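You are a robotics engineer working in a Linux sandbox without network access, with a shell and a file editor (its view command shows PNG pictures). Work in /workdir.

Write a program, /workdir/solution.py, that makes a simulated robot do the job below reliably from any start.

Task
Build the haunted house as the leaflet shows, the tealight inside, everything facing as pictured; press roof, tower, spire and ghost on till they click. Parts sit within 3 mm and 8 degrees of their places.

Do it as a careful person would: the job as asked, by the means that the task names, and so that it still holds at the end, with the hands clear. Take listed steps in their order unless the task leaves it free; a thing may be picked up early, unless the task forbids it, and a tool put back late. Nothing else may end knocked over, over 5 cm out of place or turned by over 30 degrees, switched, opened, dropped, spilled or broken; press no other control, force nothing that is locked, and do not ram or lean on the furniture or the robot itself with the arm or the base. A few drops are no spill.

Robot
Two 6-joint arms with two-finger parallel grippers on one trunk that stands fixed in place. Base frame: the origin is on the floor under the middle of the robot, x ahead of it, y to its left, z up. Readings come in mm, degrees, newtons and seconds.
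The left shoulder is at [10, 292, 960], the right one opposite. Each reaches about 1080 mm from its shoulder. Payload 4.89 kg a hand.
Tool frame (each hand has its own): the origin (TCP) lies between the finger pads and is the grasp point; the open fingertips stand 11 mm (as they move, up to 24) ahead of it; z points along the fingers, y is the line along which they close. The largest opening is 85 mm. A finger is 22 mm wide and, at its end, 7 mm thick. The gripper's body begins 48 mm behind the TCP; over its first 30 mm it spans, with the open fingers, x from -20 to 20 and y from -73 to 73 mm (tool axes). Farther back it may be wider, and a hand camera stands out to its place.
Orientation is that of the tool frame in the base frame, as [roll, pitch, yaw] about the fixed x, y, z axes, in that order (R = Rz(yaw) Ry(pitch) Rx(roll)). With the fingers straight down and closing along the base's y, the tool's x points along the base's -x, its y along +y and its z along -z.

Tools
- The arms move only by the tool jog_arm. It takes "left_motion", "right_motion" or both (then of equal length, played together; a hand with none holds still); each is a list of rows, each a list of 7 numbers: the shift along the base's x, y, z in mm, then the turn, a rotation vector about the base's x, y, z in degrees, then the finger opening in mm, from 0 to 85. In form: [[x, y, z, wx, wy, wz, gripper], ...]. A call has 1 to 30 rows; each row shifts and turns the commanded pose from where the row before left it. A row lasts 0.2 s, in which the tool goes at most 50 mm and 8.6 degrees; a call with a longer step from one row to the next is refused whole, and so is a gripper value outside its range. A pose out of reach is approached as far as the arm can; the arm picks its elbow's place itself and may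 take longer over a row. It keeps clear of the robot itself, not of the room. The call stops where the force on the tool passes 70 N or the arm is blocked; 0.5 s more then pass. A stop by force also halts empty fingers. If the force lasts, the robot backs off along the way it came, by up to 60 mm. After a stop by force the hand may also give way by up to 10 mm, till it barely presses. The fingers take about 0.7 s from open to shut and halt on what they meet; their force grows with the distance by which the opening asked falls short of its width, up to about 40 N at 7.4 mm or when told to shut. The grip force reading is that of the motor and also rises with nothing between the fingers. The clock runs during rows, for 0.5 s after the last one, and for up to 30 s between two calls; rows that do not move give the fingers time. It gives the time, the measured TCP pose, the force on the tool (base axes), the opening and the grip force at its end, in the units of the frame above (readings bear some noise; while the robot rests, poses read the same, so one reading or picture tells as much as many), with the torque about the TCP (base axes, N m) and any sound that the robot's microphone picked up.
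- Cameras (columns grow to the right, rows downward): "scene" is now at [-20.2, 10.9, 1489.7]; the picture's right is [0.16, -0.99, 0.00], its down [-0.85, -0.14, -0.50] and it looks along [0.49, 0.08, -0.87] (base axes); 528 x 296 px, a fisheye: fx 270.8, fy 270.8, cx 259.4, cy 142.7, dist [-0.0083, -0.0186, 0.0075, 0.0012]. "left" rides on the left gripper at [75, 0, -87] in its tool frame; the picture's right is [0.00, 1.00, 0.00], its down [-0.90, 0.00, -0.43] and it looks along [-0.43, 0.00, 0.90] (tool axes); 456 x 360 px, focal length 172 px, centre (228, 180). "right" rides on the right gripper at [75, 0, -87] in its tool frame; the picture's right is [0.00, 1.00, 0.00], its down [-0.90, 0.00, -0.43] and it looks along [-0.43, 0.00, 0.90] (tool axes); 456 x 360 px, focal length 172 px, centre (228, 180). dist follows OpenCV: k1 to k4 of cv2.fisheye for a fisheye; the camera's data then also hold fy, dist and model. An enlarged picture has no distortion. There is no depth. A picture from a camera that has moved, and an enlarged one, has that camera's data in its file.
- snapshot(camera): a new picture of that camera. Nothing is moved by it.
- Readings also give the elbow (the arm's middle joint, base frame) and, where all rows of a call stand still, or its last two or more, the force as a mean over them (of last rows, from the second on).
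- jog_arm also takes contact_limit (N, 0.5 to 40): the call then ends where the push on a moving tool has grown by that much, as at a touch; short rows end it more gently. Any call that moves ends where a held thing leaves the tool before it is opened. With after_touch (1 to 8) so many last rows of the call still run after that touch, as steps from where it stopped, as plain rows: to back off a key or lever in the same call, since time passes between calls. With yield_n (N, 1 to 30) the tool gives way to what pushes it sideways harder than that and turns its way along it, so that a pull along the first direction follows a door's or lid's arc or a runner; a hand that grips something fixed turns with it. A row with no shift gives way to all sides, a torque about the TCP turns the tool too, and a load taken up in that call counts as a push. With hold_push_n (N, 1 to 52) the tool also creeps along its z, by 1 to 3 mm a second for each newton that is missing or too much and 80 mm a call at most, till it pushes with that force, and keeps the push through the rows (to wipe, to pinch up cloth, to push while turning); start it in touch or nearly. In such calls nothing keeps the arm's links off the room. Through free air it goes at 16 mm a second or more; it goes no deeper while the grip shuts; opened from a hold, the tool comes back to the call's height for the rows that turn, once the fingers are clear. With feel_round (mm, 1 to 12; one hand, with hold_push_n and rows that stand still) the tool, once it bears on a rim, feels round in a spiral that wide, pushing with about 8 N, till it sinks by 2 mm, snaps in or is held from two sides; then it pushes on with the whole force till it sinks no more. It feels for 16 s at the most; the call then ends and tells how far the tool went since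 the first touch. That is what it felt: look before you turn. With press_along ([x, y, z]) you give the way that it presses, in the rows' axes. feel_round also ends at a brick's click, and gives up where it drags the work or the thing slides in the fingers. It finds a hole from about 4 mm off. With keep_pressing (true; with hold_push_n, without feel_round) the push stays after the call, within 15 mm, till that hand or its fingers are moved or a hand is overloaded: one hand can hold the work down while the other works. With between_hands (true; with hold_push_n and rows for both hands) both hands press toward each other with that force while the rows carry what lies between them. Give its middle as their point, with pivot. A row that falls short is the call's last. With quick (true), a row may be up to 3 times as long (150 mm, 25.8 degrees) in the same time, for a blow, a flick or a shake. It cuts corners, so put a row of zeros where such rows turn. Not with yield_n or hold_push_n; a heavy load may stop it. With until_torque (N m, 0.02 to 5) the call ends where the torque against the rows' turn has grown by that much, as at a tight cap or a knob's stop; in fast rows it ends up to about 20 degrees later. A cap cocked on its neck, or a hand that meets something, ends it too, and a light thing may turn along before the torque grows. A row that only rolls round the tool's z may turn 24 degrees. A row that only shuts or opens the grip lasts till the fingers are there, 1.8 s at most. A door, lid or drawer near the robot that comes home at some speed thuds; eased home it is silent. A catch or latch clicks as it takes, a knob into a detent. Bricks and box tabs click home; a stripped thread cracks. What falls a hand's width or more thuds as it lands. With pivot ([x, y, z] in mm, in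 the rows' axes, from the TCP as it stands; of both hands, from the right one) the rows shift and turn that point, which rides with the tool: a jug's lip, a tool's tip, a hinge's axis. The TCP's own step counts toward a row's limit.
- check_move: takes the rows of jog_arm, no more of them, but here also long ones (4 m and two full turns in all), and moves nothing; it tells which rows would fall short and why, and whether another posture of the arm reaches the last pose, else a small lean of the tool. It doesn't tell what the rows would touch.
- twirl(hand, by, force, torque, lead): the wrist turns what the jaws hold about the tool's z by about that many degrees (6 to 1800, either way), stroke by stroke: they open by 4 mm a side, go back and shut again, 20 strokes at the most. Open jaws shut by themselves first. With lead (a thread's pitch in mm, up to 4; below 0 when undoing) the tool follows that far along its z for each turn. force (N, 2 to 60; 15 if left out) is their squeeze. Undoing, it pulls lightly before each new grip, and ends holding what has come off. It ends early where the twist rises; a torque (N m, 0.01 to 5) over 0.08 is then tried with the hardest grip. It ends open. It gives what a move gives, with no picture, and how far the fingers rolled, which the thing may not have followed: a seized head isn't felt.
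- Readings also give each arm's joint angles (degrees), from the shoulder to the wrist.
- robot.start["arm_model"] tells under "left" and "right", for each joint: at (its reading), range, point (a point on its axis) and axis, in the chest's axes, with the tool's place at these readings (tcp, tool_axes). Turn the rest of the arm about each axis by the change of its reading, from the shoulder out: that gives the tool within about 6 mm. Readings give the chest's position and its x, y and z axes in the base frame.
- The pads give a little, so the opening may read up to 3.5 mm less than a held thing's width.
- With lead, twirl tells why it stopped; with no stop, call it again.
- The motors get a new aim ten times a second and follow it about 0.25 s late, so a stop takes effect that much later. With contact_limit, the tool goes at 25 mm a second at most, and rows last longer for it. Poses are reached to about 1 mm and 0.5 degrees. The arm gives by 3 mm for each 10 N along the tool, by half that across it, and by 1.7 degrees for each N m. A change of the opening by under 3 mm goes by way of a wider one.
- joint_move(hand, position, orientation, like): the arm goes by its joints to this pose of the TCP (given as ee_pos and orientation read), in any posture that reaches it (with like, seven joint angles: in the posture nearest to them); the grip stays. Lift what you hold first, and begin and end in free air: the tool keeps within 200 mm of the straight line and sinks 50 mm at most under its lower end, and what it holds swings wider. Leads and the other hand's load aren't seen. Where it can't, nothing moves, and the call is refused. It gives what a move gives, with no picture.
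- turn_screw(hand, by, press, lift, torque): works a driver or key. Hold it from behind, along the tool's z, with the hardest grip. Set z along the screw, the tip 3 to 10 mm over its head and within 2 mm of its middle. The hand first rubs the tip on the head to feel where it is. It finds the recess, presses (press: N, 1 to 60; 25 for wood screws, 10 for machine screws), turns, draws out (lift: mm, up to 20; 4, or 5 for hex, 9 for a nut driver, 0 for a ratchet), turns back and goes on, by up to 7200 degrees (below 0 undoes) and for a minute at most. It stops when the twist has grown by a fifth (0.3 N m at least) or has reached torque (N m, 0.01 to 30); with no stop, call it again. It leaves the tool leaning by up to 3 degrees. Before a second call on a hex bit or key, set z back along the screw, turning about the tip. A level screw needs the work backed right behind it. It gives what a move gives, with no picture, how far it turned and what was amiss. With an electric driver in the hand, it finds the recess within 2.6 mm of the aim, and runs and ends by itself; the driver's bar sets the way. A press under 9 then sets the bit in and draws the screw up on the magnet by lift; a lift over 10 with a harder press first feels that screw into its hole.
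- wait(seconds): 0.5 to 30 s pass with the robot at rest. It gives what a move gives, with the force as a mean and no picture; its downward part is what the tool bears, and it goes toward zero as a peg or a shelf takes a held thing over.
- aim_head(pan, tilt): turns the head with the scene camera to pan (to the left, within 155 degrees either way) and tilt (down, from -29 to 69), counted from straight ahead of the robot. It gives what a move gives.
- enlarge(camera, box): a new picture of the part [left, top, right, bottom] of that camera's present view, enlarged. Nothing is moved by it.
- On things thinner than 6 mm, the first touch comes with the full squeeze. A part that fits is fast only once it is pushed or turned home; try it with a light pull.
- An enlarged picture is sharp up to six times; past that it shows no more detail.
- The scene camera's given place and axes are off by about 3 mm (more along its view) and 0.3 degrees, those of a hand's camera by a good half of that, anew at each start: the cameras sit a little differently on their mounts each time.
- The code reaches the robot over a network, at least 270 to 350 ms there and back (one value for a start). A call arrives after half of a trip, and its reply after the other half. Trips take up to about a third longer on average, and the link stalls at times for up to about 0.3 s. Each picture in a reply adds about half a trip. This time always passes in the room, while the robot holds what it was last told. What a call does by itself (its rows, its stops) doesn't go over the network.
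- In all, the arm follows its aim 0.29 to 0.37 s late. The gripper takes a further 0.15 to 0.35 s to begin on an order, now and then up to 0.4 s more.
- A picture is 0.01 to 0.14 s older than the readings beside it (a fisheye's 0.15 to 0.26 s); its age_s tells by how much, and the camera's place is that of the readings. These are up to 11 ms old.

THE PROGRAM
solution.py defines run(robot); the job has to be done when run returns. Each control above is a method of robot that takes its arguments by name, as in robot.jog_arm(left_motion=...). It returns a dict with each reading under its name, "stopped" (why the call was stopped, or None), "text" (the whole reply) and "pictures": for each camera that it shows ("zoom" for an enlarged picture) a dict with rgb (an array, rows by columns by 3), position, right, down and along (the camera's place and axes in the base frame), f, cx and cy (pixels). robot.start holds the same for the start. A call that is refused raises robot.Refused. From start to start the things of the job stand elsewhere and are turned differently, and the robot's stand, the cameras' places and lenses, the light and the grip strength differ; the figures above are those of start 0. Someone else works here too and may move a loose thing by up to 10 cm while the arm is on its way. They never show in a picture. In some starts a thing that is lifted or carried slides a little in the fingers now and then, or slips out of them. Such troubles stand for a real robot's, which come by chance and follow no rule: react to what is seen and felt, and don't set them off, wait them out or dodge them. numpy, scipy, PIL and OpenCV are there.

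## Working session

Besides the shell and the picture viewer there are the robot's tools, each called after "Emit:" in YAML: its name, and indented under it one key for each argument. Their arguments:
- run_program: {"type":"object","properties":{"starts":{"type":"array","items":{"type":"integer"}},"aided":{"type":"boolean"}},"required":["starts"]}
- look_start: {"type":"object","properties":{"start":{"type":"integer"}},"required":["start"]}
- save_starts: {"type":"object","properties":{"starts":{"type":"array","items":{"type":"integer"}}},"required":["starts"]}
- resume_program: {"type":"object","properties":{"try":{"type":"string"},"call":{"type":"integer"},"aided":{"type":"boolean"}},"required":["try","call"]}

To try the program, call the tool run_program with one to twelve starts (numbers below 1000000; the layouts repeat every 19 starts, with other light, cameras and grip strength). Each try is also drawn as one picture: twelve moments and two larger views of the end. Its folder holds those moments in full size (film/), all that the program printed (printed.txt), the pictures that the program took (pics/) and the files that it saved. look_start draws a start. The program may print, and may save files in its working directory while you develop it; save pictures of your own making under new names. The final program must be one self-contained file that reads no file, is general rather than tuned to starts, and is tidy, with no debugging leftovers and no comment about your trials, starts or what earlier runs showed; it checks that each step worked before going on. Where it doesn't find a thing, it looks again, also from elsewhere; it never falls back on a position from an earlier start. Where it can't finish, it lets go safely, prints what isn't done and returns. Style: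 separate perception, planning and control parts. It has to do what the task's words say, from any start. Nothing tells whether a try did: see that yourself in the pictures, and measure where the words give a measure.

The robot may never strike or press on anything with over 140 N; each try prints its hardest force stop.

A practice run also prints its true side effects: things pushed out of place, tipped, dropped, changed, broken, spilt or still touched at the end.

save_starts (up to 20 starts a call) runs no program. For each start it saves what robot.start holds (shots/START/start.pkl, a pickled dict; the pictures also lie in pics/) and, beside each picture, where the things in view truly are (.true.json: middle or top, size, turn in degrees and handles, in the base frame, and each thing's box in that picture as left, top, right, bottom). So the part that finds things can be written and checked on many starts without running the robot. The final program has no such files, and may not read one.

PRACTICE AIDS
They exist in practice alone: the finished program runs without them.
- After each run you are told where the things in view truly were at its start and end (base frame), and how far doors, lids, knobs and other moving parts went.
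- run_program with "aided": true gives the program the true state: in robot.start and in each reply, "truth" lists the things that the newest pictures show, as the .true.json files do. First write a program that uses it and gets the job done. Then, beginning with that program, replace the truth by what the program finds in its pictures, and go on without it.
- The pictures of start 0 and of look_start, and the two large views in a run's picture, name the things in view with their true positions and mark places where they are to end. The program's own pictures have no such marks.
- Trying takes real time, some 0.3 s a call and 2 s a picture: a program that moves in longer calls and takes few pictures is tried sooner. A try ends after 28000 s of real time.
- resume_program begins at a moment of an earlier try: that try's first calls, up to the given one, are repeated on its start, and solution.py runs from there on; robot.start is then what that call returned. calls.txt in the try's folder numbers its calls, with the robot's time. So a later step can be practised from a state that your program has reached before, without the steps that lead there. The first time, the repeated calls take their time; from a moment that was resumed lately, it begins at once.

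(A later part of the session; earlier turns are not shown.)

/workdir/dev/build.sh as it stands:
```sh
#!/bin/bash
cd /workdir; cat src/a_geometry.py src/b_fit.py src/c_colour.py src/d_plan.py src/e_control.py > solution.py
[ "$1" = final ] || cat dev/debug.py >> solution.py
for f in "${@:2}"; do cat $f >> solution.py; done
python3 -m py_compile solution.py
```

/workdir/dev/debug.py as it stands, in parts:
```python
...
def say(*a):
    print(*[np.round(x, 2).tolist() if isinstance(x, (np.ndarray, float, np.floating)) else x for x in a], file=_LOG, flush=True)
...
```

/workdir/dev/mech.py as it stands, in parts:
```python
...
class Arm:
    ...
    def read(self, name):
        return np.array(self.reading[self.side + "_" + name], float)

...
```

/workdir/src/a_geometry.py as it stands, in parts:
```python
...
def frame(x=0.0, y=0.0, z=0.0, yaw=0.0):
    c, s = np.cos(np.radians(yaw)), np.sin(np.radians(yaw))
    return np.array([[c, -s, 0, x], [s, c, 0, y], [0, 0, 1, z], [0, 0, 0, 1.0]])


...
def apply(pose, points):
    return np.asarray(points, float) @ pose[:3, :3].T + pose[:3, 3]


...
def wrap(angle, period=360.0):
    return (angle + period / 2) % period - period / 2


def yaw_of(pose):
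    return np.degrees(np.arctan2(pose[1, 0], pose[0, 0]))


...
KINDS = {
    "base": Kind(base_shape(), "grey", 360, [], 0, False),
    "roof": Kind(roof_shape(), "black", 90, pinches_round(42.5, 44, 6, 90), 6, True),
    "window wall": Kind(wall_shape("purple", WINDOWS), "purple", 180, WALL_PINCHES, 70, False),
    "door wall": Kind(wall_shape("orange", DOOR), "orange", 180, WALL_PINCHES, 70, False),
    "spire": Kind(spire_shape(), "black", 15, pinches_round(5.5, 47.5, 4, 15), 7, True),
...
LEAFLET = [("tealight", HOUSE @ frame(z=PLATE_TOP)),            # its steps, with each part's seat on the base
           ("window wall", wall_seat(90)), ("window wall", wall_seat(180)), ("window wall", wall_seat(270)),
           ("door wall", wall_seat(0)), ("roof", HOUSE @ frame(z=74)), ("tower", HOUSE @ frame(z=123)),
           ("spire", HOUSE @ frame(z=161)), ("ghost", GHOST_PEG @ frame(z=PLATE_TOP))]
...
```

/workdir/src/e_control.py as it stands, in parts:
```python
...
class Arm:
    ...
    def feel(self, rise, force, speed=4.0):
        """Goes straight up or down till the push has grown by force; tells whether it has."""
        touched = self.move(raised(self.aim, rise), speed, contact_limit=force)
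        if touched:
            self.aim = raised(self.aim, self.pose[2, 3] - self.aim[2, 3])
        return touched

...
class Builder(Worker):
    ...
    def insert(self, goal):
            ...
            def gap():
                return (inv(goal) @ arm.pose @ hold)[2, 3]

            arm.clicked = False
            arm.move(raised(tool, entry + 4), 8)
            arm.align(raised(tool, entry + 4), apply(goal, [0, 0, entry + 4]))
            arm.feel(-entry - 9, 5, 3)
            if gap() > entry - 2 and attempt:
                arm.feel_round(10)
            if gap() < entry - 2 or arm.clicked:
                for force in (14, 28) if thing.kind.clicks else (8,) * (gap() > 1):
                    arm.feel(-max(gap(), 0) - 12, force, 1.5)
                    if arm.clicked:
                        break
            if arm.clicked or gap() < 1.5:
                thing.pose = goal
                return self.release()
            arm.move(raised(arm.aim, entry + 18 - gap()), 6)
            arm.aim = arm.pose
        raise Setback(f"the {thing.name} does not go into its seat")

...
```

```bash
cd /workdir && cat runs/014_start0/log.txt | cut -c1-260; python3 - <<'E'
p='src/e_control.py'; s=open(p).read()
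s=s.replace("""                for force in (14, 28) if thing.kind.clicks else (8,) * (gap() > 1):
                    arm.feel(-max(gap(), 0) - 12, force, 1.5)
                    if arm.clicked:
                        break
""","""                for force in (14, 28) if thing.kind.clicks else (8,):
                    if not arm.clicked and (thing.kind.clicks or gap() > 1):
                        arm.feel(-max(gap(), 0) - 12, force, 1.5)
""")
open(p,'w').write(s)
E
dev/build.sh dev && echo ok
```

```text
  standing base 0.79 [835.2 -215.9 740.0 yaw -0.8 tilt 0.0] 2.3s
  standing window wall 0.61 [686.2 -84.2 743.0 yaw -90.3 tilt 0.0] 6.5s
  standing roof 0.87 [652.9 -204.0 740.0 yaw 55.3 tilt 0.0] 0.8s
  standing spire 0.78 [609.2 -397.1 740.0 yaw 0.0 tilt 0.0] 0.2s
  standing tower 0.69 [675.2 -342.4 740.0 yaw 34.7 tilt 0.0] 0.3s
  standing tealight 0.94 [586.1 -75.8 740.0 yaw 0.0 tilt 0.0] 0.3s
  standing ghost 0.83 [544.7 -151.9 740.0 yaw -9.3 tilt 0.0] 0.4s
  rest base [835.6 -215.5 740.0 yaw -1.0 tilt 0.0] share 0.81 moved [0.42, 0.37, 0.0] -0.23 ov001 [([837.0, -216.0, 780.0], -1.0, 0)]
  fit calibrate [836.8 -215.9 739.7 yaw -1.1 tilt 0.0] share 0.93 change [1.14, -0.41, -0.25, 0.0, -0.0, -0.11] ov002
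calibrated [-0.64, 0.39, 2.69, 0.07, 0.04, -0.09] mat [720.0, -252.0] 739.75 leaflet [965.0 -251.9 740.0 yaw -2.0 tilt 0.0] clutter 2
===== tealight 83.5 calls None
  plan seat tealight 1.1s ('tool', array([586., -76., 769.,   0.,   0.,  -0.]), 37.5, 54.5, 'to', array([ 813., -205.,  779.,    0.,   -0.,   -1.]), 'tilt', 0)
  rest tealight [587.7 -78.1 739.7 yaw -0.0 tilt 0.0] share 0.8 moved [1.62, -2.29, 0.0] 0.0 ov003 [([588.0, -78.0, 757.0], 43.0, 0)]
  plan seat tealight 1.0s ('tool', array([588., -78., 769.,   0.,  -0.,   0.]), 37.5, 54.5, 'to', array([ 813., -205.,  779.,    0.,    0.,   -1.]), 'tilt', 0)
    jog 99.4 {'contact_limit': 5} [589.5 -76.0 770.6 yaw -0.0 tilt 0.2] [-0.7, -0.5, 0.2] 54.2  []
  rest tealight [587.9 -77.9 739.7 yaw -0.0 tilt 0.0] share 0.8 moved [0.21, 0.23, 0.0] 0.0 ov004 [([588.0, -78.0, 757.0], 43.0, 0)]
    aligned [-0.28, 0.65, -0.23] [0.3, 0.0, -0.0]
  fit pick [587.8 -78.5 739.7 yaw 0.0 tilt 0.0] share 0.76 change [-0.16, -0.67, 0.0, 0.0, -0.0, 0.0] ov005
  route 0.3s [[586.0, -80.0, 875.0], [813.0, -205.0, 875.0], [813.0, -205.0, 800.0]]
  held tealight share 0.74 slid [-0.02, -0.0, -0.0, 0.02, -0.04, -0.0] ov006 [813.37, -202.2, 788.03] [([814.0, -202.0, 789.0], 42.0, 0)]
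  rest base [836.7 -215.8 739.7 yaw -1.1 tilt 0.0] share 0.92 moved [-0.06, 0.17, 0.0] 0.05 ov007 [([837.0, -216.0, 780.0], -1.0, 0)]
    aligned [-0.22, -0.57, -0.05] [-0.16, -0.17, -0.11]
    jog 137.0 {'contact_limit': 5} [812.7 -205.5 778.7 yaw -1.0 tilt 0.1] [-0.4, 0.5, 0.5] 37.2 TOUCH []
ok
```

Emit:
run_program:
  starts: [0]
  aided: true

```text
start 0: the program ran to its end; ended at 600 s after 287 calls; force stops 0; side effects: none; picture: runs/015_start0/film.png
truly, at the start (base frame, mm): house base middle [837.0, -216.0, 780.0], turned -1.0 degrees; door wall middle [689.0, -88.0, 778.0], turned -90.0 degrees; window wall middle [734.0, -88.0, 778.0], turned -90.0 degrees; window wall middle [779.0, -88.0, 778.0], turned -90.0 degrees; window wall middle [824.0, -88.0, 778.0], turned -90.0 degrees; battery tealight middle [588.0, -78.0, 757.0], turned 43.0 degrees; house roof middle [654.0, -205.0, 768.0], turned 57.0 degrees; house tower middle [677.0, -343.0, 762.0], turned -53.0 degrees; tower spire middle [611.0, -398.0, 770.0], turned 178.0 degrees; yard ghost middle [547.0, -154.0, 761.0], turned -19.0 degrees; grinning pumpkin middle [636.0, 72.0, 755.0], turned -76.0 degrees; toy candle middle [738.0, 102.0, 770.0], turned -90.0 degrees; top hat middle [631.0, 157.0, 753.0], turned -90.0 degrees; picket fence middle [781.0, 64.0, 766.0], turned -90.0 degrees; picket fence middle [781.0, 140.0, 766.0], turned -90.0 degrees; grave cross middle [836.0, 64.0, 779.0], turned -90.0 degrees
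truly, at the end (base frame, mm): house base middle [839.0, -216.0, 780.0], turned 0.0 degrees; door wall middle [814.0, -239.0, 785.0], turned 179.0 degrees; window wall middle [782.0, -206.0, 785.0], turned -90.0 degrees; window wall middle [815.0, -173.0, 785.0], turned 180.0 degrees; window wall middle [848.0, -206.0, 785.0], turned -90.0 degrees; battery tealight middle [816.0, -206.0, 767.0], turned 42.0 degrees; house roof middle [815.0, -206.0, 842.0], turned 89.0 degrees; house tower middle [815.0, -206.0, 885.0], turned -91.0 degrees; tower spire middle [815.0, -206.0, 931.0], turned 177.0 degrees; yard ghost middle [890.0, -247.0, 771.0], turned 0.0 degrees; raven middle [610.0, 234.0, 757.0], turned -102.0 degrees; top hat middle [631.0, 157.0, 753.0], turned -90.0 degrees; grinning pumpkin middle [636.0, 72.0, 755.0], turned -76.0 degrees
the haunted house is built
```

```bash
cd /workdir && cat runs/015_start0/log.txt | sed -n '11,400p' | cut -c1-200
```

```text
===== tealight 78.0 calls None
  plan seat tealight 1.2s ('tool', array([586., -76., 769.,   0.,   0.,  -0.]), 37.5, 54.5, 'to', array([ 813., -205.,  779.,    0.,    0.,   -1.]), 'tilt', 0)
  rest tealight [587.8 -77.8 739.8 yaw -0.0 tilt 0.0] share 0.81 moved [1.86, -2.06, 0.0] 0.0 ov003 [([588.0, -78.0, 757.0], 43.0, 0)]
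  plan seat tealight 1.0s ('tool', array([588., -78., 769.,   0.,  -0.,  -0.]), 37.5, 54.5, 'to', array([ 813., -205.,  779.,    0.,    0.,   -1.]), 'tilt', 0)
    jog 93.8 {'contact_limit': 5} [589.0 -79.4 769.7 yaw -0.1 tilt 0.3] [0.1, -0.7, -0.6] 54.5  []
  rest tealight [587.7 -78.1 739.8 yaw -0.0 tilt 0.0] share 0.76 moved [-0.05, -0.3, 0.0] 0.0 ov004 [([588.0, -78.0, 757.0], 43.0, 0)]
    aligned [0.04, 0.17, 0.07] [0.2, -0.0, 0.1]
  fit pick [588.2 -77.8 739.8 yaw -0.0 tilt 0.0] share 0.7 change [0.44, 0.32, 0.0, 0.0, -0.0, -0.0] ov005
  route 0.2s [[586.0, -78.0, 876.0], [811.0, -206.0, 876.0], [811.0, -206.0, 800.0]]
  held tealight share 0.77 slid [-0.03, -0.0, -0.04, 0.01, -0.04, -0.0] ov006 [811.39, -206.67, 785.96] [([812.0, -207.0, 787.0], 42.0, 0)]
  rest base [836.8 -215.8 739.8 yaw -1.2 tilt 0.0] share 0.94 moved [0.15, -0.02, 0.0] -0.09 ov007 [([837.0, -216.0, 780.0], -1.0, 0)]
    aligned [-0.16, -0.18, -0.18] [-0.12, -0.36, -0.26]
    jog 125.5 {'contact_limit': 5} [814.1 -204.6 778.9 yaw -1.1 tilt 0.4] [0.0, 0.3, 0.8] 37.3 TOUCH []
  release clicked False [([815.0, -205.0, 767.0], 42.0, 0)]
  fit check_seat [813.6 -204.8 750.3 yaw -1.2 tilt 0.3] share 0.92 change [0.59, 0.57, 0.48, 0.08, 0.3, -0.0] ov008
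===== window wall 133.2 calls None
  plan seat window wall 0.5s ('tool', array([822., -85., 817.,   0.,   0.,  91.]), 5, 22, 'to', array([ 846., -206.,  824.,    0.,    0.,   89.]), 'tilt', 0)
  rest window wall [823.2 -87.9 742.8 yaw -90.0 tilt 0.0] share 0.93 moved [1.5, -2.99, -0.0] -0.56 ov009 [([824.0, -88.0, 778.0], -90.0, 0)]
  plan seat window wall 0.3s ('tool', array([823., -88., 817.,  -0.,  -0.,  90.]), 5, 22, 'to', array([ 846., -206.,  824.,    0.,    0.,   89.]), 'tilt', 0)
    jog 148.2 {'contact_limit': 5} [824.0 -89.2 819.0 yaw 90.0 tilt 0.1] [1.2, 0.6, -0.2] 22.2  []
  rest window wall [823.1 -88.1 742.8 yaw -90.0 tilt 0.0] share 0.95 moved [-0.03, -0.25, 0.0] 0.03 ov010 [([824.0, -88.0, 778.0], -90.0, 0)]
    aligned [0.57, 0.32, 0.26] [0.1, -0.1, -0.04]
  fit pick [822.7 -88.1 742.8 yaw -90.8 tilt 0.0] share 0.94 change [-0.08, -0.4, 0.0, -0.0, 0.0, -0.78] ov011
  route 0.1s [[822.0, -87.0, 902.0], [848.0, -206.0, 912.0], [848.0, -206.0, 912.0]]
  held window wall share 0.95 slid [-0.04, 0.11, 0.01, 0.01, -0.1, 0.04] ov012 [848.8, -206.21, 872.74] [([849.0, -206.0, 873.0], -90.0, 0)]
  rest base [837.2 -215.6 739.8 yaw -1.2 tilt 0.0] share 0.96 moved [0.35, 0.27, 0.0] -0.0 ov013 [([838.0, -215.0, 780.0], -1.0, 0)]
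    aligned [-0.05, 0.06, -0.49] [0.23, 0.03, 0.1]
    jog 180.4 {'contact_limit': 5} [846.8 -205.2 825.3 yaw 89.5 tilt 0.1] [0.0, -0.1, 0.4] 4.8  []
    jog 182.4 {'contact_limit': 5} [846.8 -205.0 824.0 yaw 89.5 tilt 0.1] [-0.2, 0.2, 1.0] 4.8 TOUCH []
  release clicked False [([847.0, -205.0, 785.0], -91.0, 0)]
  fit check_seat [846.1 -204.9 750.3 yaw -90.9 tilt 0.3] share 0.97 change [-0.88, -0.29, 0.5, 0.09, 0.3, 0.28] ov014
===== window wall 191.1 calls None
  plan seat window wall 0.3s ('tool', array([777., -85., 817.,   0.,   0.,  91.]), 5, 22, 'to', array([ 814., -172.,  824.,    0.,    0.,   -1.]), 'tilt', 0)
  rest window wall [777.9 -87.8 742.8 yaw -90.0 tilt 0.0] share 0.93 moved [1.25, -2.54, -0.0] -0.54 ov015 [([779.0, -88.0, 778.0], -90.0, 0)]
  plan seat window wall 0.3s ('tool', array([778., -88., 817.,  -0.,  -0.,  90.]), 5, 22, 'to', array([ 814., -172.,  824.,    0.,    0.,   -1.]), 'tilt', 0)
    jog 202.9 {'contact_limit': 5} [779.6 -88.9 818.7 yaw 90.0 tilt 0.2] [-0.2, 0.1, -0.2] 22.2  []
  rest window wall [778.1 -88.3 742.8 yaw -90.1 tilt 0.0] share 0.94 moved [0.18, -0.44, -0.0] -0.04 ov016 [([779.0, -88.0, 778.0], -90.0, 0)]
    aligned [-0.32, -0.4, 0.26] [-0.3, -0.2, -0.02]
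  fit pick [778.0 -88.4 742.8 yaw -90.1 tilt 0.0] share 0.89 change [0.11, -0.13, 0.0, -0.0, 0.0, -0.02] ov017
  route 0.1s [[777.0, -87.0, 903.0], [814.0, -173.0, 912.0], [814.0, -173.0, 912.0]]
  held window wall share 1.0 slid [-0.66, 0.05, 1.02, -0.07, -0.49, 0.01] ov018 [816.28, -173.81, 869.68] [([816.0, -173.0, 871.0], 179.0, 0)]
  rest base [837.0 -214.6 739.8 yaw -0.4 tilt 0.0] share 0.9 moved [-0.13, 0.94, 0.0] 0.79 ov019 [([837.0, -214.0, 780.0], 0.0, 0)]
    aligned [0.14, 0.23, -0.83] [0.21, -0.05, -0.31]
    jog 235.7 {'contact_limit': 5} [813.9 -171.8 826.4 yaw -0.2 tilt 0.1] [0.3, 0.2, -0.1] 4.6  []
    jog 237.2 {'contact_limit': 5} [813.9 -171.8 824.1 yaw -0.2 tilt 0.2] [0.5, 0.6, 0.2] 4.6 TOUCH []
  release clicked False [([814.0, -172.0, 785.0], 180.0, 0)]
  fit check_seat [813.2 -172.0 749.7 yaw 179.8 tilt 0.2] share 1.0 change [0.14, 0.51, -0.11, -0.17, -0.05, 0.2] ov020
===== window wall 245.2 calls None
  plan seat window wall 0.3s ('tool', array([732., -86., 817.,   0.,   0.,  91.]), 5, 22, 'to', array([ 780., -204.,  824.,    0.,    0.,   90.]), 'tilt', 0)
  rest window wall [732.9 -87.7 742.8 yaw -90.1 tilt 0.0] share 0.93 moved [1.29, -2.01, -0.0] -0.63 ov021 [([734.0, -88.0, 778.0], -90.0, 0)]
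  plan seat window wall 0.3s ('tool', array([733., -88., 817.,  -0.,  -0.,  90.]), 5, 22, 'to', array([ 780., -204.,  824.,    0.,    0.,   90.]), 'tilt', 0)
    jog 259.8 {'contact_limit': 5} [733.6 -90.5 819.6 yaw 89.7 tilt 0.1] [0.0, 0.9, 0.5] 21.7  []
  rest window wall [733.0 -88.3 742.8 yaw -90.0 tilt 0.0] share 0.96 moved [0.06, -0.59, 0.0] 0.14 ov022 [([734.0, -88.0, 778.0], -90.0, 0)]
    aligned [-0.29, 0.04, 0.56] [0.1, -0.0, 0.19]
  fit pick [732.9 -88.2 742.8 yaw -90.1 tilt 0.0] share 0.89 change [-0.1, -0.08, 0.0, -0.0, 0.0, -0.09] ov023
  route 0.1s [[733.0, -87.0, 903.0], [781.0, -205.0, 913.0], [781.0, -205.0, 913.0]]
  held window wall share 0.84 slid [-0.02, 0.14, -0.0, 0.04, -0.06, -0.02] ov024 [782.98, -204.52, 874.73] [([784.0, -205.0, 875.0], -91.0, 0)]
  rest base [836.7 -215.0 739.8 yaw -0.1 tilt 0.0] share 0.88 moved [-0.29, -0.42, -0.0] 0.32 ov025 [([837.0, -215.0, 780.0], 0.0, 0)]
    aligned [-0.03, -0.1, 0.01] [-0.22, 0.01, -0.06]
    jog 293.4 {'contact_limit': 5} [781.9 -204.8 824.9 yaw 89.7 tilt 0.1] [-0.3, 0.5, -0.8] 4.7  []
    jog 294.9 {'contact_limit': 5} [781.8 -204.8 823.5 yaw 89.7 tilt 0.1] [-0.3, -0.5, 1.4] 4.7 TOUCH []
  release clicked False [([782.0, -205.0, 785.0], -90.0, 0)]
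  fit check_seat [780.8 -204.8 749.8 yaw -90.7 tilt 0.3] share 0.97 change [-0.16, 1.01, -0.0, -0.33, -0.1, -0.62] ov026
===== door wall 302.8 calls None
  plan seat door wall 0.3s ('tool', array([687., -86., 817.,   0.,   0.,  91.]), 5, 22, 'to', array([ 813., -238.,  824.,    0.,    0.,   -0.]), 'tilt', 0)
  rest door wall [688.0 -87.8 742.8 yaw -90.1 tilt 0.0] share 0.88 moved [1.37, -1.74, -0.0] -0.62 ov027 [([689.0, -88.0, 778.0], -90.0, 0)]
  plan seat door wall 0.3s ('tool', array([688., -88., 817.,   0.,   0.,  90.]), 5, 22, 'to', array([ 813., -238.,  824.,    0.,    0.,   -0.]), 'tilt', 0)
    jog 314.9 {'contact_limit': 5} [690.1 -88.9 819.6 yaw 89.7 tilt 0.1] [0.0, 0.9, 0.6] 22.4  []
  rest door wall [688.0 -88.1 742.8 yaw -90.0 tilt 0.0] share 0.97 moved [0.02, -0.22, 0.0] 0.09 ov028 [([689.0, -88.0, 778.0], -90.0, 0)]
    aligned [0.19, -0.02, 0.36] [0.1, -0.1, 0.2]
  fit pick [687.6 -88.0 742.8 yaw -90.4 tilt 0.0] share 0.89 change [-0.05, -0.47, -0.0, 0.0, -0.0, -0.35] ov029
  route 0.2s [[687.0, -87.0, 903.0], [813.0, -239.0, 912.0], [813.0, -239.0, 912.0]]
  held door wall share 1.0 slid [0.08, 0.05, 0.06, -0.11, -0.14, 0.03] ov030 [813.74, -239.31, 871.96] [([814.0, -239.0, 872.0], -180.0, 0)]
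  rest base [838.3 -214.9 739.8 yaw -0.3 tilt 0.0] share 0.91 moved [1.58, 0.16, 0.0] -0.18 ov031 [([839.0, -215.0, 780.0], 0.0, 0)]
    aligned [-0.29, 0.19, -0.01] [0.15, 0.14, 0.19]
    jog 346.4 {'contact_limit': 5} [816.4 -238.7 826.0 yaw -0.4 tilt 0.2] [1.3, 0.4, 0.0] 4.6  []
    jog 348.2 {'contact_limit': 5} [815.9 -238.7 824.0 yaw -0.4 tilt 0.2] [0.6, 0.1, 0.2] 4.6 TOUCH []
  release clicked False [([816.0, -239.0, 785.0], 180.0, 0)]
  fit check_seat [815.2 -238.6 750.3 yaw 179.6 tilt 0.3] share 1.0 change [-0.98, 0.86, 0.46, -0.28, -0.01, -0.11] ov032
===== roof 356.2 calls None
  plan seat roof 0.3s ('tool', array([ 653., -205.,  799.,    0.,    0.,  -33.]), 44, 61, 'to', array([ 814., -205.,  873.,    0.,    0.,   -0.]), 'tilt', 0)
  rest roof [654.0 -204.8 739.8 yaw 56.8 tilt 0.0] share 0.93 moved [1.1, 0.01, 0.0] -0.61 ov033 [([654.0, -205.0, 768.0], 57.0, 0)]
  plan seat roof 0.1s ('tool', array([ 654., -205.,  799.,    0.,   -0.,  -33.]), 44, 61, 'to', array([ 814., -205.,  873.,    0.,    0.,   -0.]), 'tilt', 0)
    jog 368.0 {'contact_limit': 5} [656.2 -205.6 800.2 yaw -33.2 tilt 0.2] [0.6, -0.1, 0.5] 61.2  []
  rest roof [653.9 -204.9 739.8 yaw 56.8 tilt 0.0] share 0.9 moved [-0.11, -0.11, 0.0] -0.02 ov034 [([654.0, -205.0, 768.0], 57.0, 0)]
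    aligned [0.25, 0.05, -0.45] [0.33, 0.14, 0.11]
  fit pick [653.7 -205.3 739.8 yaw 56.6 tilt 0.0] share 0.81 change [-0.44, -0.03, 0.0, 0.0, -0.0, -0.24] ov035
  route 0.1s [[651.0, -203.0, 905.0], [815.0, -204.0, 905.0], [815.0, -204.0, 897.0]]
  held roof share 0.89 slid [-0.13, -0.08, -0.04, -0.06, 0.19, -0.04] ov036 [817.23, -204.27, 865.84] [([818.0, -204.0, 866.0], 89.0, 0)]
  rest base [840.0 -216.4 739.8 yaw -0.5 tilt 0.0] share 0.96 moved [1.7, -1.5, 0.0] -0.25 ov037 [([841.0, -216.0, 780.0], 0.0, 0)]
    aligned [0.01, -0.05, 0.4] [-0.26, 0.1, 0.05]
    jog 401.6 {'contact_limit': 5} [815.1 -206.5 873.1 yaw -0.4 tilt 0.4] [0.6, 0.4, 0.8] 44.1 TOUCH ['heard: snap']
  release clicked True [([816.0, -206.0, 843.0], 89.0, 0)]
  fit check_seat [815.1 -206.6 814.0 yaw 89.4 tilt 0.3] share 0.94 change [-0.5, 0.99, 0.14, 0.27, -0.14, -0.05] ov038
===== tower 409.1 calls None
  plan seat tower 0.3s ('tool', array([ 675., -342.,  775.,    0.,    0.,   41.]), 34, 51, 'to', array([ 816., -206.,  898.,    0.,    0.,   -1.]), 'tilt', 0)
  rest tower [676.3 -343.0 739.8 yaw 37.3 tilt 0.0] share 0.96 moved [1.09, -0.58, 0.0] -3.55 ov039 [([677.0, -343.0, 762.0], -53.0, 0)]
  plan seat tower 0.1s ('tool', array([ 676., -343.,  775.,    0.,    0.,   37.]), 34, 51, 'to', array([ 816., -206.,  898.,    0.,    0.,   -1.]), 'tilt', 0)
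    jog 421.7 {'contact_limit': 5} [678.4 -344.0 779.8 yaw 37.3 tilt 0.4] [-0.7, -0.2, 0.7] 50.8  []
  rest tower [676.5 -342.8 739.8 yaw 37.4 tilt 0.0] share 0.98 moved [0.18, 0.23, -0.0] 0.06 ov040 [([677.0, -343.0, 762.0], -53.0, 0)]
    aligned [0.29, -0.26, 0.62] [0.24, 0.18, 0.01]
  fit pick [676.1 -342.4 739.8 yaw 37.2 tilt 0.0] share 0.96 change [-0.04, 0.5, -0.0, 0.0, 0.0, -0.13] ov041
  route 0.3s [[674.0, -342.0, 900.0], [815.0, -206.0, 924.0], [815.0, -206.0, 924.0]]
  held tower share 0.91 slid [0.22, 0.09, 0.01, 0.05, 0.17, -0.02] ov042 [815.55, -206.93, 912.84] [([816.0, -206.0, 913.0], -90.0, 0)]
  rest base [839.0 -216.8 739.8 yaw -0.4 tilt 0.0] share 0.83 moved [-0.99, -0.42, 0.0] 0.1 ov043 [([840.0, -217.0, 780.0], 0.0, 0)]
    aligned [-0.41, -0.12, -0.49] [0.21, -0.15, 0.27]
    jog 457.4 {'contact_limit': 5} [816.1 -206.1 897.8 yaw -0.6 tilt 0.2] [-0.2, 0.0, 0.8] 34.1 TOUCH ['heard: snap']
  release clicked True [([816.0, -206.0, 885.0], -91.0, 0)]
  fit check_seat [815.3 -206.6 863.5 yaw -0.7 tilt 0.2] share 0.98 change [0.19, 0.04, 0.67, -0.01, -0.22, -0.31] ov044
===== spire 465.1 calls None
  plan seat spire 1.1s ('tool', array([ 610., -397.,  763.,    0.,    0.,    0.]), 47.5, 64.5, 'to', array([ 815., -207.,  924.,    0.,    0.,   -0.]), 'tilt', 0)
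  rest spire [610.5 -398.4 739.8 yaw 0.0 tilt 0.0] share 0.79 moved [0.84, -1.29, -0.0] 0.0 ov045 [([611.0, -398.0, 770.0], 178.0, 0)]
  plan seat spire 0.9s ('tool', array([ 611., -398.,  763.,    0.,   -0.,    0.]), 47.5, 64.5, 'to', array([ 815., -207.,  924.,    0.,    0.,   -0.]), 'tilt', 0)
    jog 480.8 {'contact_limit': 5} [610.2 -397.3 763.9 yaw 0.4 tilt 0.2] [-0.9, 0.0, -0.5] 64.4  []
  rest spire [610.5 -398.2 739.8 yaw 0.0 tilt 0.0] share 0.81 moved [-0.04, 0.17, 0.0] 0.0 ov046 [([611.0, -398.0, 770.0], 178.0, 0)]
    aligned [0.21, 0.07, -0.57] [-0.1, 0.2, 0.1]
  fit pick [610.8 -398.8 739.8 yaw -0.0 tilt 0.0] share 0.77 change [0.32, -0.61, 0.0, 0.0, 0.0, -0.0] ov047
  route 0.5s [[611.0, -399.0, 910.0], [814.0, -206.0, 949.0], [814.0, -206.0, 949.0]]
  held spire share 0.71 slid [0.07, -0.01, 0.02, -0.07, 0.07, 0.0] ov048 [813.14, -206.53, 955.22] [([813.0, -206.0, 954.0], 178.0, 1)]
  rest base [838.9 -216.7 739.8 yaw -0.4 tilt 0.0] share 0.86 moved [-0.12, 0.1, 0.0] -0.0 ov049 [([840.0, -216.0, 780.0], 0.0, 0)]
    aligned [-0.56, -0.7, -0.04] [0.12, -0.27, 0.11]
    jog 516.5 {'contact_limit': 5} [815.6 -206.1 924.9 yaw -0.5 tilt 0.4] [-0.2, -2.4, 1.6] 46.9 TOUCH ['heard: snap']
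  release clicked True [([816.0, -206.0, 931.0], 177.0, 0)]
  fit check_seat [815.1 -206.4 900.9 yaw -0.4 tilt 0.1] share 0.73 change [0.13, 0.13, 0.07, 0.0, 0.08, -0.0] ov050
===== ghost 524.1 calls None
  rest ghost [547.3 -153.9 739.8 yaw -19.6 tilt 0.0] share 0.72 moved [2.68, -1.49, -0.0] -7.18 ov051 [([547.0, -154.0, 761.0], -19.0, 0)]
  face [8.03, 0.0, 0.0, 0.0, 0.0, 0.0, 5.37]
  rest ghost [547.1 -153.6 739.8 yaw -16.9 tilt 0.0] share 0.66 moved [-0.24, 0.27, -0.0] 2.67 ov052 [([547.0, -154.0, 761.0], -19.0, 0)]
  face [21.72, 3.81, 0.0, 0.0, 0.0, 0.0, 7.07]
  plan seat ghost 2.3s ('tool', array([ 554., -154.,  777.,    0.,   -0.,   -7.]), 25, 42, 'to', array([ 898., -246.,  787.,    0.,    0.,   10.]), 'tilt', 0)
    jog 548.7 {'contact_limit': 5} [551.4 -151.9 780.6 yaw -6.8 tilt 0.4] [0.5, 0.2, 1.0] 42.5  []
  rest ghost [547.3 -153.9 739.8 yaw -19.8 tilt 0.0] share 0.72 moved [0.22, -0.27, 0.0] -2.83 ov053 [([547.0, -154.0, 761.0], -19.0, 0)]
    aligned [-0.59, -0.22, -0.82] [0.19, -0.12, -0.13]
  fit pick [547.3 -154.2 739.8 yaw -19.7 tilt 0.0] share 0.74 change [0.13, -0.33, 0.0, -0.0, 0.0, 0.03] ov054
  route 1.6s [[556.0, -156.0, 970.0], [700.0, -212.0, 1030.0], [897.0, -244.0, 970.0], [897.0, -244.0, 812.0]]
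  held ghost share 0.67 slid [0.07, -0.08, -0.01, 0.05, 0.08, -0.01] ov055 [889.46, -245.65, 796.56] [([890.0, -246.0, 797.0], 0.0, 1)]
  rest base [839.2 -216.5 739.8 yaw -0.5 tilt 0.0] share 0.89 moved [0.33, 0.22, 0.0] -0.03 ov056 [([840.0, -216.0, 780.0], 0.0, 0)]
    aligned [0.08, -0.31, -0.4] [-0.24, -0.04, -0.18]
    jog 584.5 {'contact_limit': 5} [897.4 -245.0 787.8 yaw 12.6 tilt 0.3] [-0.1, 1.1, 1.2] 24.3 TOUCH ['heard: snap']
  release clicked True [([890.0, -247.0, 771.0], 0.0, 0)]
  fit check_seat [889.9 -247.0 750.2 yaw -0.3 tilt 0.5] share 0.71 change [-1.11, -0.11, 0.32, 0.08, 0.45, 0.17] ov057
```

View /workdir/runs/015_start0/film.png

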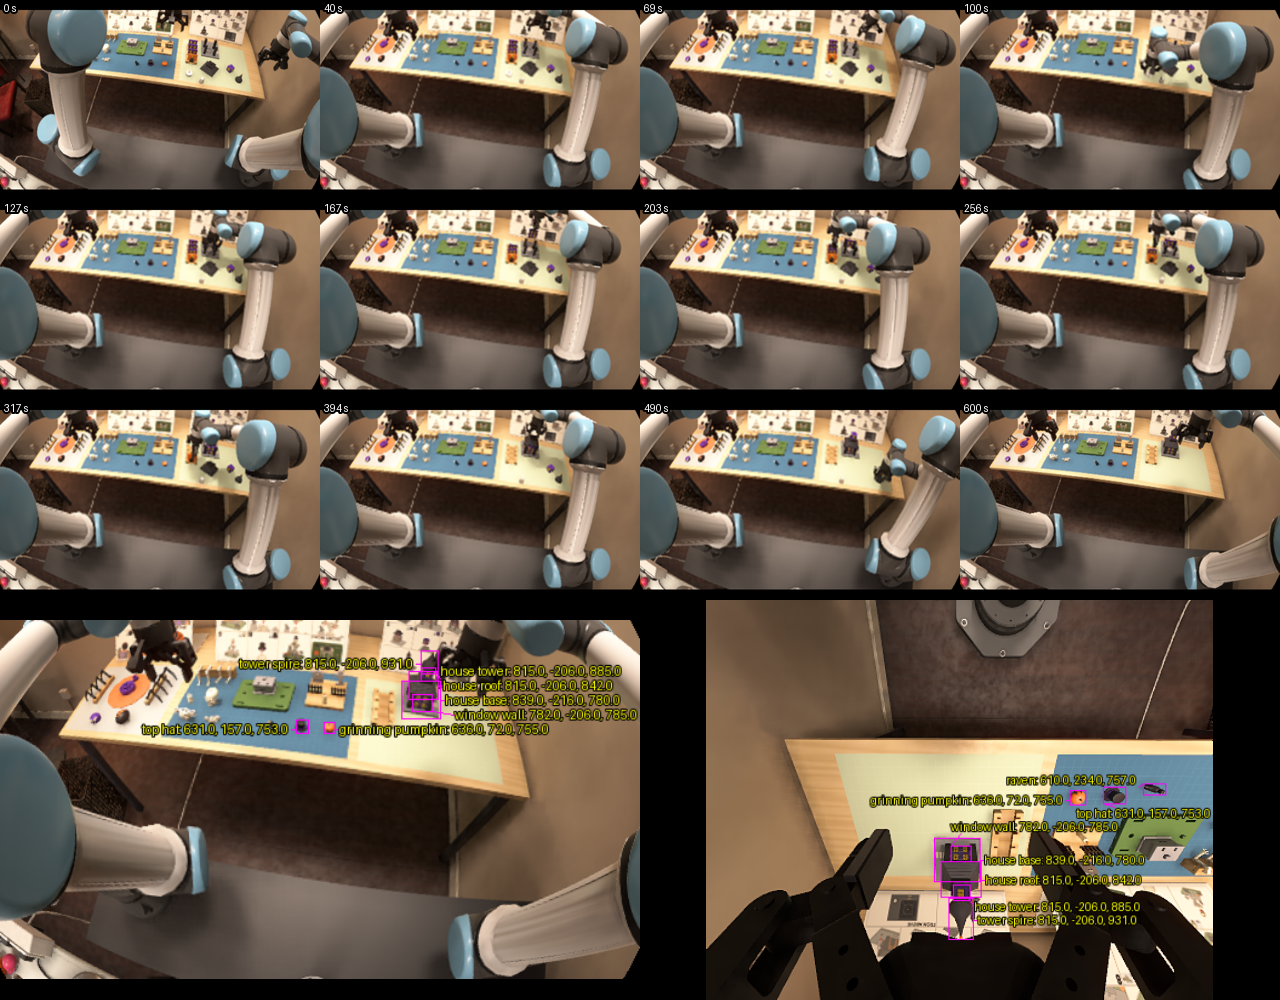

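```bash
cd /workdir && cat >> dev/debug.py <<'E'
_run = run
def run(robot):
    _run(robot)
    T = {}
    for cam in ("right", "scene"):
        for t in robot.snapshot(camera=cam).get("truth", []): T[(t["name"], tuple(t["centre"]))] = t
    b = [t for t in T.values() if t["name"] == "house base"]
    if not b: return
    B = frame(*b[0]["centre"][:2], 740, b[0]["yaw"]); bad = []
    for (n, seat), tn, h in zip(LEAFLET, ["battery tealight"] + 3 * ["window wall"] + ["door wall", "house roof", "house tower", "tower spire", "yard ghost"], [17, 35, 35, 35, 35, 28, 22, 30, 21]):
        c = apply(B @ seat, [0, 0, h]); ts = [t for t in T.values() if t["name"] == tn]
        t = min(ts, key=lambda t: norm(c - t["centre"])) if ts else None
        dy = t and wrap(t["yaw"] - yaw_of(B @ seat), KINDS[n].spin) * (KINDS[n].spin > 15)
        if not t or norm(c - t["centre"]) > 2.5 or abs(dy) > 6 or t["tilt"] > 4: bad.append((n, t and (np.round(t["centre"] - c).tolist(), round(dy), t["tilt"])))
    print("CHECK", bad or "ok"); say("CHECK", bad or "ok")
E
dev/build.sh dev
```

```text
(no output)
```

Emit:
run_program:
  starts: [1,2,3,4,5,6]
  aided: true

```text
start 1: the program ran to its end; ended at 1253 s after 536 calls; force stops 0; side effects: none; picture: runs/016_start1/film.png
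truly, at the start (base frame, mm): house base middle [688.0, -236.0, 780.0], turned -102.0 degrees; door wall middle [688.0, -88.0, 778.0], turned -90.0 degrees; window wall middle [733.0, -88.0, 778.0], turned -90.0 degrees; window wall middle [778.0, -88.0, 778.0], turned -90.0 degrees; window wall middle [823.0, -88.0, 778.0], turned -90.0 degrees; battery tealight middle [589.0, -366.0, 757.0], turned 7.0 degrees; house roof middle [599.0, -486.0, 768.0], turned 34.0 degrees; house tower middle [807.0, -374.0, 762.0], turned 96.0 degrees; tower spire middle [542.0, -288.0, 770.0], turned -62.0 degrees; yard ghost middle [815.0, -163.0, 761.0], turned -174.0 degrees; grinning pumpkin middle [636.0, 72.0, 755.0], turned -76.0 degrees; top hat middle [631.0, 157.0, 753.0], turned -90.0 degrees; toy candle middle [738.0, 102.0, 770.0], turned -90.0 degrees; raven middle [610.0, 234.0, 757.0], turned -102.0 degrees; picket fence middle [781.0, 64.0, 766.0], turned -90.0 degrees; picket fence middle [781.0, 140.0, 766.0], turned -90.0 degrees
truly, at the end (base frame, mm): house base middle [649.0, -247.0, 780.0], turned -110.0 degrees; door wall middle [635.0, -217.0, 785.0], turned -110.0 degrees; window wall middle [677.0, -197.0, 785.0], turned 160.0 degrees; window wall middle [697.0, -239.0, 785.0], turned -110.0 degrees; window wall middle [655.0, -259.0, 785.0], turned 160.0 degrees; battery tealight middle [666.0, -228.0, 767.0], turned -59.0 degrees; house roof middle [666.0, -228.0, 842.0], turned 70.0 degrees; house tower middle [666.0, -228.0, 885.0], turned 70.0 degrees; tower spire middle [666.0, -228.0, 931.0], turned -83.0 degrees; yard ghost middle [602.0, -286.0, 771.0], turned -106.0 degrees; raven middle [610.0, 234.0, 757.0], turned -102.0 degrees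; grinning pumpkin middle [636.0, 72.0, 755.0], turned -76.0 degrees; top hat middle [631.0, 157.0, 753.0], turned -90.0 degrees
setback: the views of the base disagree
setback: the window wall does not go into its seat
setback: stopped in row 15 (right hand): the held thing left the tool; the commanded pose is now the measured one
setback: stopped in row 6 (right hand): the held thing left the tool; the commanded pose is now the measured one
setback: stopped in row 8 (right hand): the held thing left the tool; the commanded pose is now the measured one
setback: the ghost is not where it was
the haunted house is built
CHECK ok

start 2: the program ran to its end; ended at 2420 s after 843 calls; force stops 0; side effects: none; picture: runs/016_start2/film.png
truly, at the start (base frame, mm): house base middle [770.0, -286.0, 780.0], turned -4.0 degrees; door wall middle [739.0, -138.0, 778.0], turned -90.0 degrees; window wall middle [784.0, -138.0, 778.0], turned -90.0 degrees; window wall middle [829.0, -138.0, 778.0], turned -90.0 degrees; window wall middle [874.0, -138.0, 778.0], turned -90.0 degrees; battery tealight middle [952.0, -186.0, 757.0], turned 146.0 degrees; house roof middle [755.0, -513.0, 768.0], turned 20.0 degrees; house tower middle [956.0, -387.0, 762.0], turned -54.0 degrees; tower spire middle [621.0, -138.0, 770.0], turned -177.0 degrees; yard ghost middle [912.0, -576.0, 761.0], turned 109.0 degrees; grinning pumpkin middle [686.0, 22.0, 755.0], turned -76.0 degrees; top hat middle [681.0, 107.0, 753.0], turned -90.0 degrees; raven middle [660.0, 184.0, 757.0], turned -102.0 degrees; toy candle middle [788.0, 52.0, 770.0], turned -90.0 degrees; picket fence middle [831.0, 14.0, 766.0], turned -90.0 degrees; picket fence middle [831.0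, 90.0, 766.0], turned -90.0 degrees
truly, at the end (base frame, mm): house base middle [821.0, -343.0, 780.0], turned 168.0 degrees; door wall middle [850.0, -326.0, 785.0], turned -12.0 degrees; window wall middle [875.0, -365.0, 785.0], turned 78.0 degrees; window wall middle [836.0, -391.0, 785.0], turned -12.0 degrees; window wall middle [810.0, -351.0, 785.0], turned 78.0 degrees; battery tealight middle [843.0, -358.0, 767.0], turned -45.0 degrees; house roof middle [843.0, -358.0, 842.0], turned -102.0 degrees; house tower middle [843.0, -358.0, 885.0], turned 78.0 degrees; tower spire middle [843.0, -358.0, 931.0], turned -9.0 degrees; yard ghost middle [777.0, -302.0, 771.0], turned 170.0 degrees; raven middle [660.0, 184.0, 757.0], turned -102.0 degrees
setback: stopped in row 4 (right hand): it sank and bears again, or is held from two sides; the commanded pose is now the measured one
setback: the base is not where it was
setback: the ghost is not where it was
setback: the ghost is not where it was
setback: the ghost cannot be gripped where it lies
setback: the ghost has slid too far in the fingers
setback: the ghost is not where it was
setback: the ghost is not where it was
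setback: no ghost is in sight
not fitted: ghost
CHECK ok

start 3: the program ran to its end; ended at 786 s after 331 calls; force stops 0; side effects: none; picture: runs/016_start3/film.png
truly, at the start (base frame, mm): house base middle [561.0, -253.0, 780.0], turned 61.0 degrees; door wall middle [539.0, -88.0, 778.0], turned -90.0 degrees; window wall middle [584.0, -88.0, 778.0], turned -90.0 degrees; window wall middle [629.0, -88.0, 778.0], turned -90.0 degrees; window wall middle [674.0, -88.0, 778.0], turned -90.0 degrees; battery tealight middle [536.0, 3.0, 757.0], turned 10.0 degrees; house roof middle [684.0, -426.0, 768.0], turned 83.0 degrees; house tower middle [464.0, -42.0, 762.0], turned 96.0 degrees; tower spire middle [541.0, -430.0, 770.0], turned 133.0 degrees; yard ghost middle [729.0, -148.0, 761.0], turned -53.0 degrees; picket fence middle [631.0, 64.0, 766.0], turned -90.0 degrees; grave cross middle [686.0, 64.0, 779.0], turned -90.0 degrees; toy candle middle [588.0, 102.0, 770.0], turned -90.0 degrees; grinning pumpkin middle [486.0, 72.0, 755.0], turned -76.0 degrees; picket fence middle [631.0, 140.0, 766.0], turned -90.0 degrees; gravestone middle [686.0, 140.0, 776.0], turned -90.0 degrees
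truly, at the end (base frame, mm): house base middle [562.0, -257.0, 780.0], turned 61.0 degrees; door wall middle [570.0, -290.0, 785.0], turned -119.0 degrees; window wall middle [525.0, -302.0, 785.0], turned 150.0 degrees; window wall middle [513.0, -257.0, 785.0], turned -119.0 degrees; window wall middle [557.0, -244.0, 785.0], turned 151.0 degrees; battery tealight middle [542.0, -273.0, 767.0], turned -79.0 degrees; house roof middle [542.0, -273.0, 842.0], turned 151.0 degrees; house tower middle [542.0, -273.0, 885.0], turned 61.0 degrees; tower spire middle [542.0, -273.0, 931.0], turned 29.0 degrees; yard ghost middle [614.0, -227.0, 771.0], turned 60.0 degrees; raven middle [460.0, 234.0, 757.0], turned -102.0 degrees; graveyard plinth middle [601.0, 307.0, 771.0], turned -90.0 degrees; arm bone middle [665.0, 455.0, 768.0], turned 180.0 degrees; arm bone middle [665.0, 493.0, 768.0], turned 180.0 degrees; leg bone middle [664.0, 531.0, 767.0], turned -180.0 degrees; top hat middle [481.0, 157.0, 753.0], turned -90.0 degrees
setback: the tealight is not where it was
setback: the ghost is not where it was
the haunted house is built
CHECK ok

start 4: the program ran to its end; ended at 8 s after 3 calls; force stops 0; side effects: none; picture: runs/016_start4/film.png
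truly, at the start (base frame, mm): house base middle [735.0, -320.0, 780.0], turned 92.0 degrees; door wall middle [688.0, -188.0, 778.0], turned -90.0 degrees; window wall middle [733.0, -188.0, 778.0], turned -90.0 degrees; window wall middle [778.0, -188.0, 778.0], turned -90.0 degrees; window wall middle [823.0, -188.0, 778.0], turned -90.0 degrees; battery tealight middle [610.0, -175.0, 757.0], turned 158.0 degrees; house roof middle [776.0, -534.0, 768.0], turned 0.0 degrees; house tower middle [592.0, -493.0, 762.0], turned 70.0 degrees; tower spire middle [643.0, -597.0, 770.0], turned -119.0 degrees; yard ghost middle [931.0, -334.0, 761.0], turned 0.0 degrees; grinning pumpkin middle [636.0, -28.0, 755.0], turned -76.0 degrees; top hat middle [631.0, 57.0, 753.0], turned -90.0 degrees; toy candle middle [738.0, 2.0, 770.0], turned -90.0 degrees; raven middle [610.0, 134.0, 757.0], turned -102.0 degrees; picket fence middle [781.0, -36.0, 766.0], turned -90.0 degrees; picket fence middle [781.0, 40.0, 766.0], turned -90.0 degrees
truly, at the end (base frame, mm): house base middle [735.0, -320.0, 780.0], turned 92.0 degrees; door wall middle [688.0, -188.0, 778.0], turned -90.0 degrees; window wall middle [733.0, -188.0, 778.0], turned -90.0 degrees; window wall middle [778.0, -188.0, 778.0], turned -90.0 degrees; window wall middle [823.0, -188.0, 778.0], turned -90.0 degrees; battery tealight middle [610.0, -175.0, 757.0], turned 158.0 degrees; house roof middle [776.0, -534.0, 768.0], turned 0.0 degrees; house tower middle [592.0, -493.0, 762.0], turned 70.0 degrees; tower spire middle [643.0, -597.0, 770.0], turned -119.0 degrees; yard ghost middle [931.0, -334.0, 761.0], turned 0.0 degrees; raven middle [610.0, 134.0, 757.0], turned -102.0 degrees
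setback: there is no clear way
setback: there is no clear way
setback: there is no clear way
setback: there is no clear way
setback: there is no clear way
not fitted: tealight, window wall, window wall, window wall, door wall, roof, tower, spire, ghost
CHECK [('tealight', ([-116.0, 169.0, -10.0], 0, 0)), ('window wall', ([8.0, 123.0, -7.0], 88, 0)), ('window wall', ([40.0, 157.0, -7.0], -2, 0)), ('window wall', ([6.0, 189.0, -7.0], 88, 0)), ('door wall', ([-71.0, 155.0, -7.0], -2, 0)), ('roof', ([50.0, -190.0, -74.0], -2, 0)), ('tower', ([-134.0, -149.0, -123.0], -22, 0)), ('spire', ([-83.0, -253.0, -161.0], 0, 0)), ('ghost', ([168.0, -67.0, -10.0], -92, 0))]

start 5: the program ran to its end; ended at 1301 s after 472 calls; force stops 0; side effects: none; picture: runs/016_start5/film.png
truly, at the start (base frame, mm): house base middle [788.0, -233.0, 780.0], turned -163.0 degrees; door wall middle [638.0, -88.0, 778.0], turned -90.0 degrees; window wall middle [683.0, -88.0, 778.0], turned -90.0 degrees; window wall middle [728.0, -88.0, 778.0], turned -90.0 degrees; window wall middle [773.0, -88.0, 778.0], turned -90.0 degrees; battery tealight middle [542.0, -43.0, 757.0], turned 109.0 degrees; house roof middle [604.0, -244.0, 768.0], turned -149.0 degrees; house tower middle [610.0, -391.0, 762.0], turned 100.0 degrees; tower spire middle [729.0, -389.0, 770.0], turned -93.0 degrees; yard ghost middle [684.0, -497.0, 761.0], turned 4.0 degrees; toy candle middle [688.0, 102.0, 770.0], turned -90.0 degrees; picket fence middle [731.0, 64.0, 766.0], turned -90.0 degrees; grinning pumpkin middle [586.0, 72.0, 755.0], turned -76.0 degrees; grave cross middle [786.0, 64.0, 779.0], turned -90.0 degrees; picket fence middle [731.0, 140.0, 766.0], turned -90.0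 degrees; top hat middle [581.0, 157.0, 753.0], turned -90.0 degrees
truly, at the end (base frame, mm): house base middle [787.0, -235.0, 780.0], turned -164.0 degrees; door wall middle [804.0, -206.0, 785.0], turned -164.0 degrees; window wall middle [844.0, -229.0, 785.0], turned 106.0 degrees; window wall middle [822.0, -270.0, 785.0], turned -164.0 degrees; window wall middle [781.0, -247.0, 785.0], turned 106.0 degrees; battery tealight middle [813.0, -238.0, 767.0], turned 95.0 degrees; house roof middle [813.0, -238.0, 842.0], turned -164.0 degrees; house tower middle [813.0, -238.0, 885.0], turned 106.0 degrees; tower spire middle [813.0, -238.0, 931.0], turned -77.0 degrees; yard ghost middle [684.0, -497.0, 761.0], turned 4.0 degrees; raven middle [560.0, 234.0, 757.0], turned -102.0 degrees; graveyard plinth middle [701.0, 307.0, 771.0], turned -90.0 degrees; top hat middle [581.0, 157.0, 753.0], turned -90.0 degrees
setback: the ghost is not where it was
setback: the ghost's face is not in sight
setback: the ghost's face is not in sight
setback: the ghost's face is not in sight
setback: the ghost's face is not in sight
setback: the ghost's face is not in sight
setback: the ghost's face is not in sight
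setback: the ghost's face is not in sight
setback: the ghost's face is not in sight
setback: the ghost's face is not in sight
not fitted: ghost
CHECK [('ghost', ([-45.0, -277.0, -10.0], 168, 0))]

start 6: the program ran to its end; ended at 2550 s after 860 calls; force stops 0; side effects: none; picture: runs/016_start6/film.png
truly, at the start (base frame, mm): house base middle [765.0, -259.0, 780.0], turned -144.0 degrees; door wall middle [739.0, -88.0, 778.0], turned -90.0 degrees; window wall middle [784.0, -88.0, 778.0], turned -90.0 degrees; window wall middle [829.0, -88.0, 778.0], turned -90.0 degrees; window wall middle [874.0, -88.0, 778.0], turned -90.0 degrees; battery tealight middle [880.0, -7.0, 757.0], turned 169.0 degrees; house roof middle [869.0, -436.0, 768.0], turned -151.0 degrees; house tower middle [911.0, -214.0, 762.0], turned -119.0 degrees; tower spire middle [629.0, -415.0, 770.0], turned -124.0 degrees; yard ghost middle [599.0, -332.0, 761.0], turned 136.0 degrees; raven middle [660.0, 234.0, 757.0], turned -102.0 degrees
truly, at the end (base frame, mm): house base middle [724.0, -240.0, 814.0], turned 26.0 degrees; door wall middle [716.0, -218.0, 789.0], turned 27.0 degrees; window wall middle [727.0, -249.0, 756.0], turned 116.0 degrees; window wall middle [745.0, -277.0, 789.0], turned 26.0 degrees; window wall middle [742.0, -242.0, 821.0], turned 116.0 degrees; house roof middle [787.0, -220.0, 780.0], turned -64.0 degrees; house tower middle [824.0, -201.0, 769.0], turned -64.0 degrees; tower spire middle [864.0, -182.0, 758.0], turned -54.0 degrees; yard ghost middle [707.0, -214.0, 867.0], turned 14.0 degrees; raven middle [660.0, 234.0, 757.0], turned -102.0 degrees
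setback: the ghost is not where it was
setback: the ghost is not where it was
setback: stopped in row 4 (right hand): it sank and bears again, or is held from two sides; the commanded pose is now the measured one
setback: stopped in row 10 (right hand): the held thing left the tool; the commanded pose is now the measured one
setback: the ghost is not between the fingers
setback: the ghost is not where it was
setback: the ghost is not where it was
setback: no ghost is in sight
setback: no ghost is in sight
setback: the ghost is not where it was
not fitted: ghost
CHECK [('tealight', ([39.0, 5.0, 3.0], 0, 140)), ('window wall', ([-1.0, -22.0, -29.0], 0, 97)), ('window wall', ([43.0, -37.0, -29.0], -90, 97)), ('window wall', ([59.0, 7.0, -29.0], 0, 97)), ('door wall', ([3.0, 53.0, 4.0], 1, 97)), ('roof', ([89.0, 22.0, -62.0], 0, 104)), ('tower', ([126.0, 41.0, -116.0], 0, 104)), ('spire', ([166.0, 60.0, -173.0], 0, 104)), ('ghost', ([-77.0, 30.0, 96.0], -12, 97))]
```

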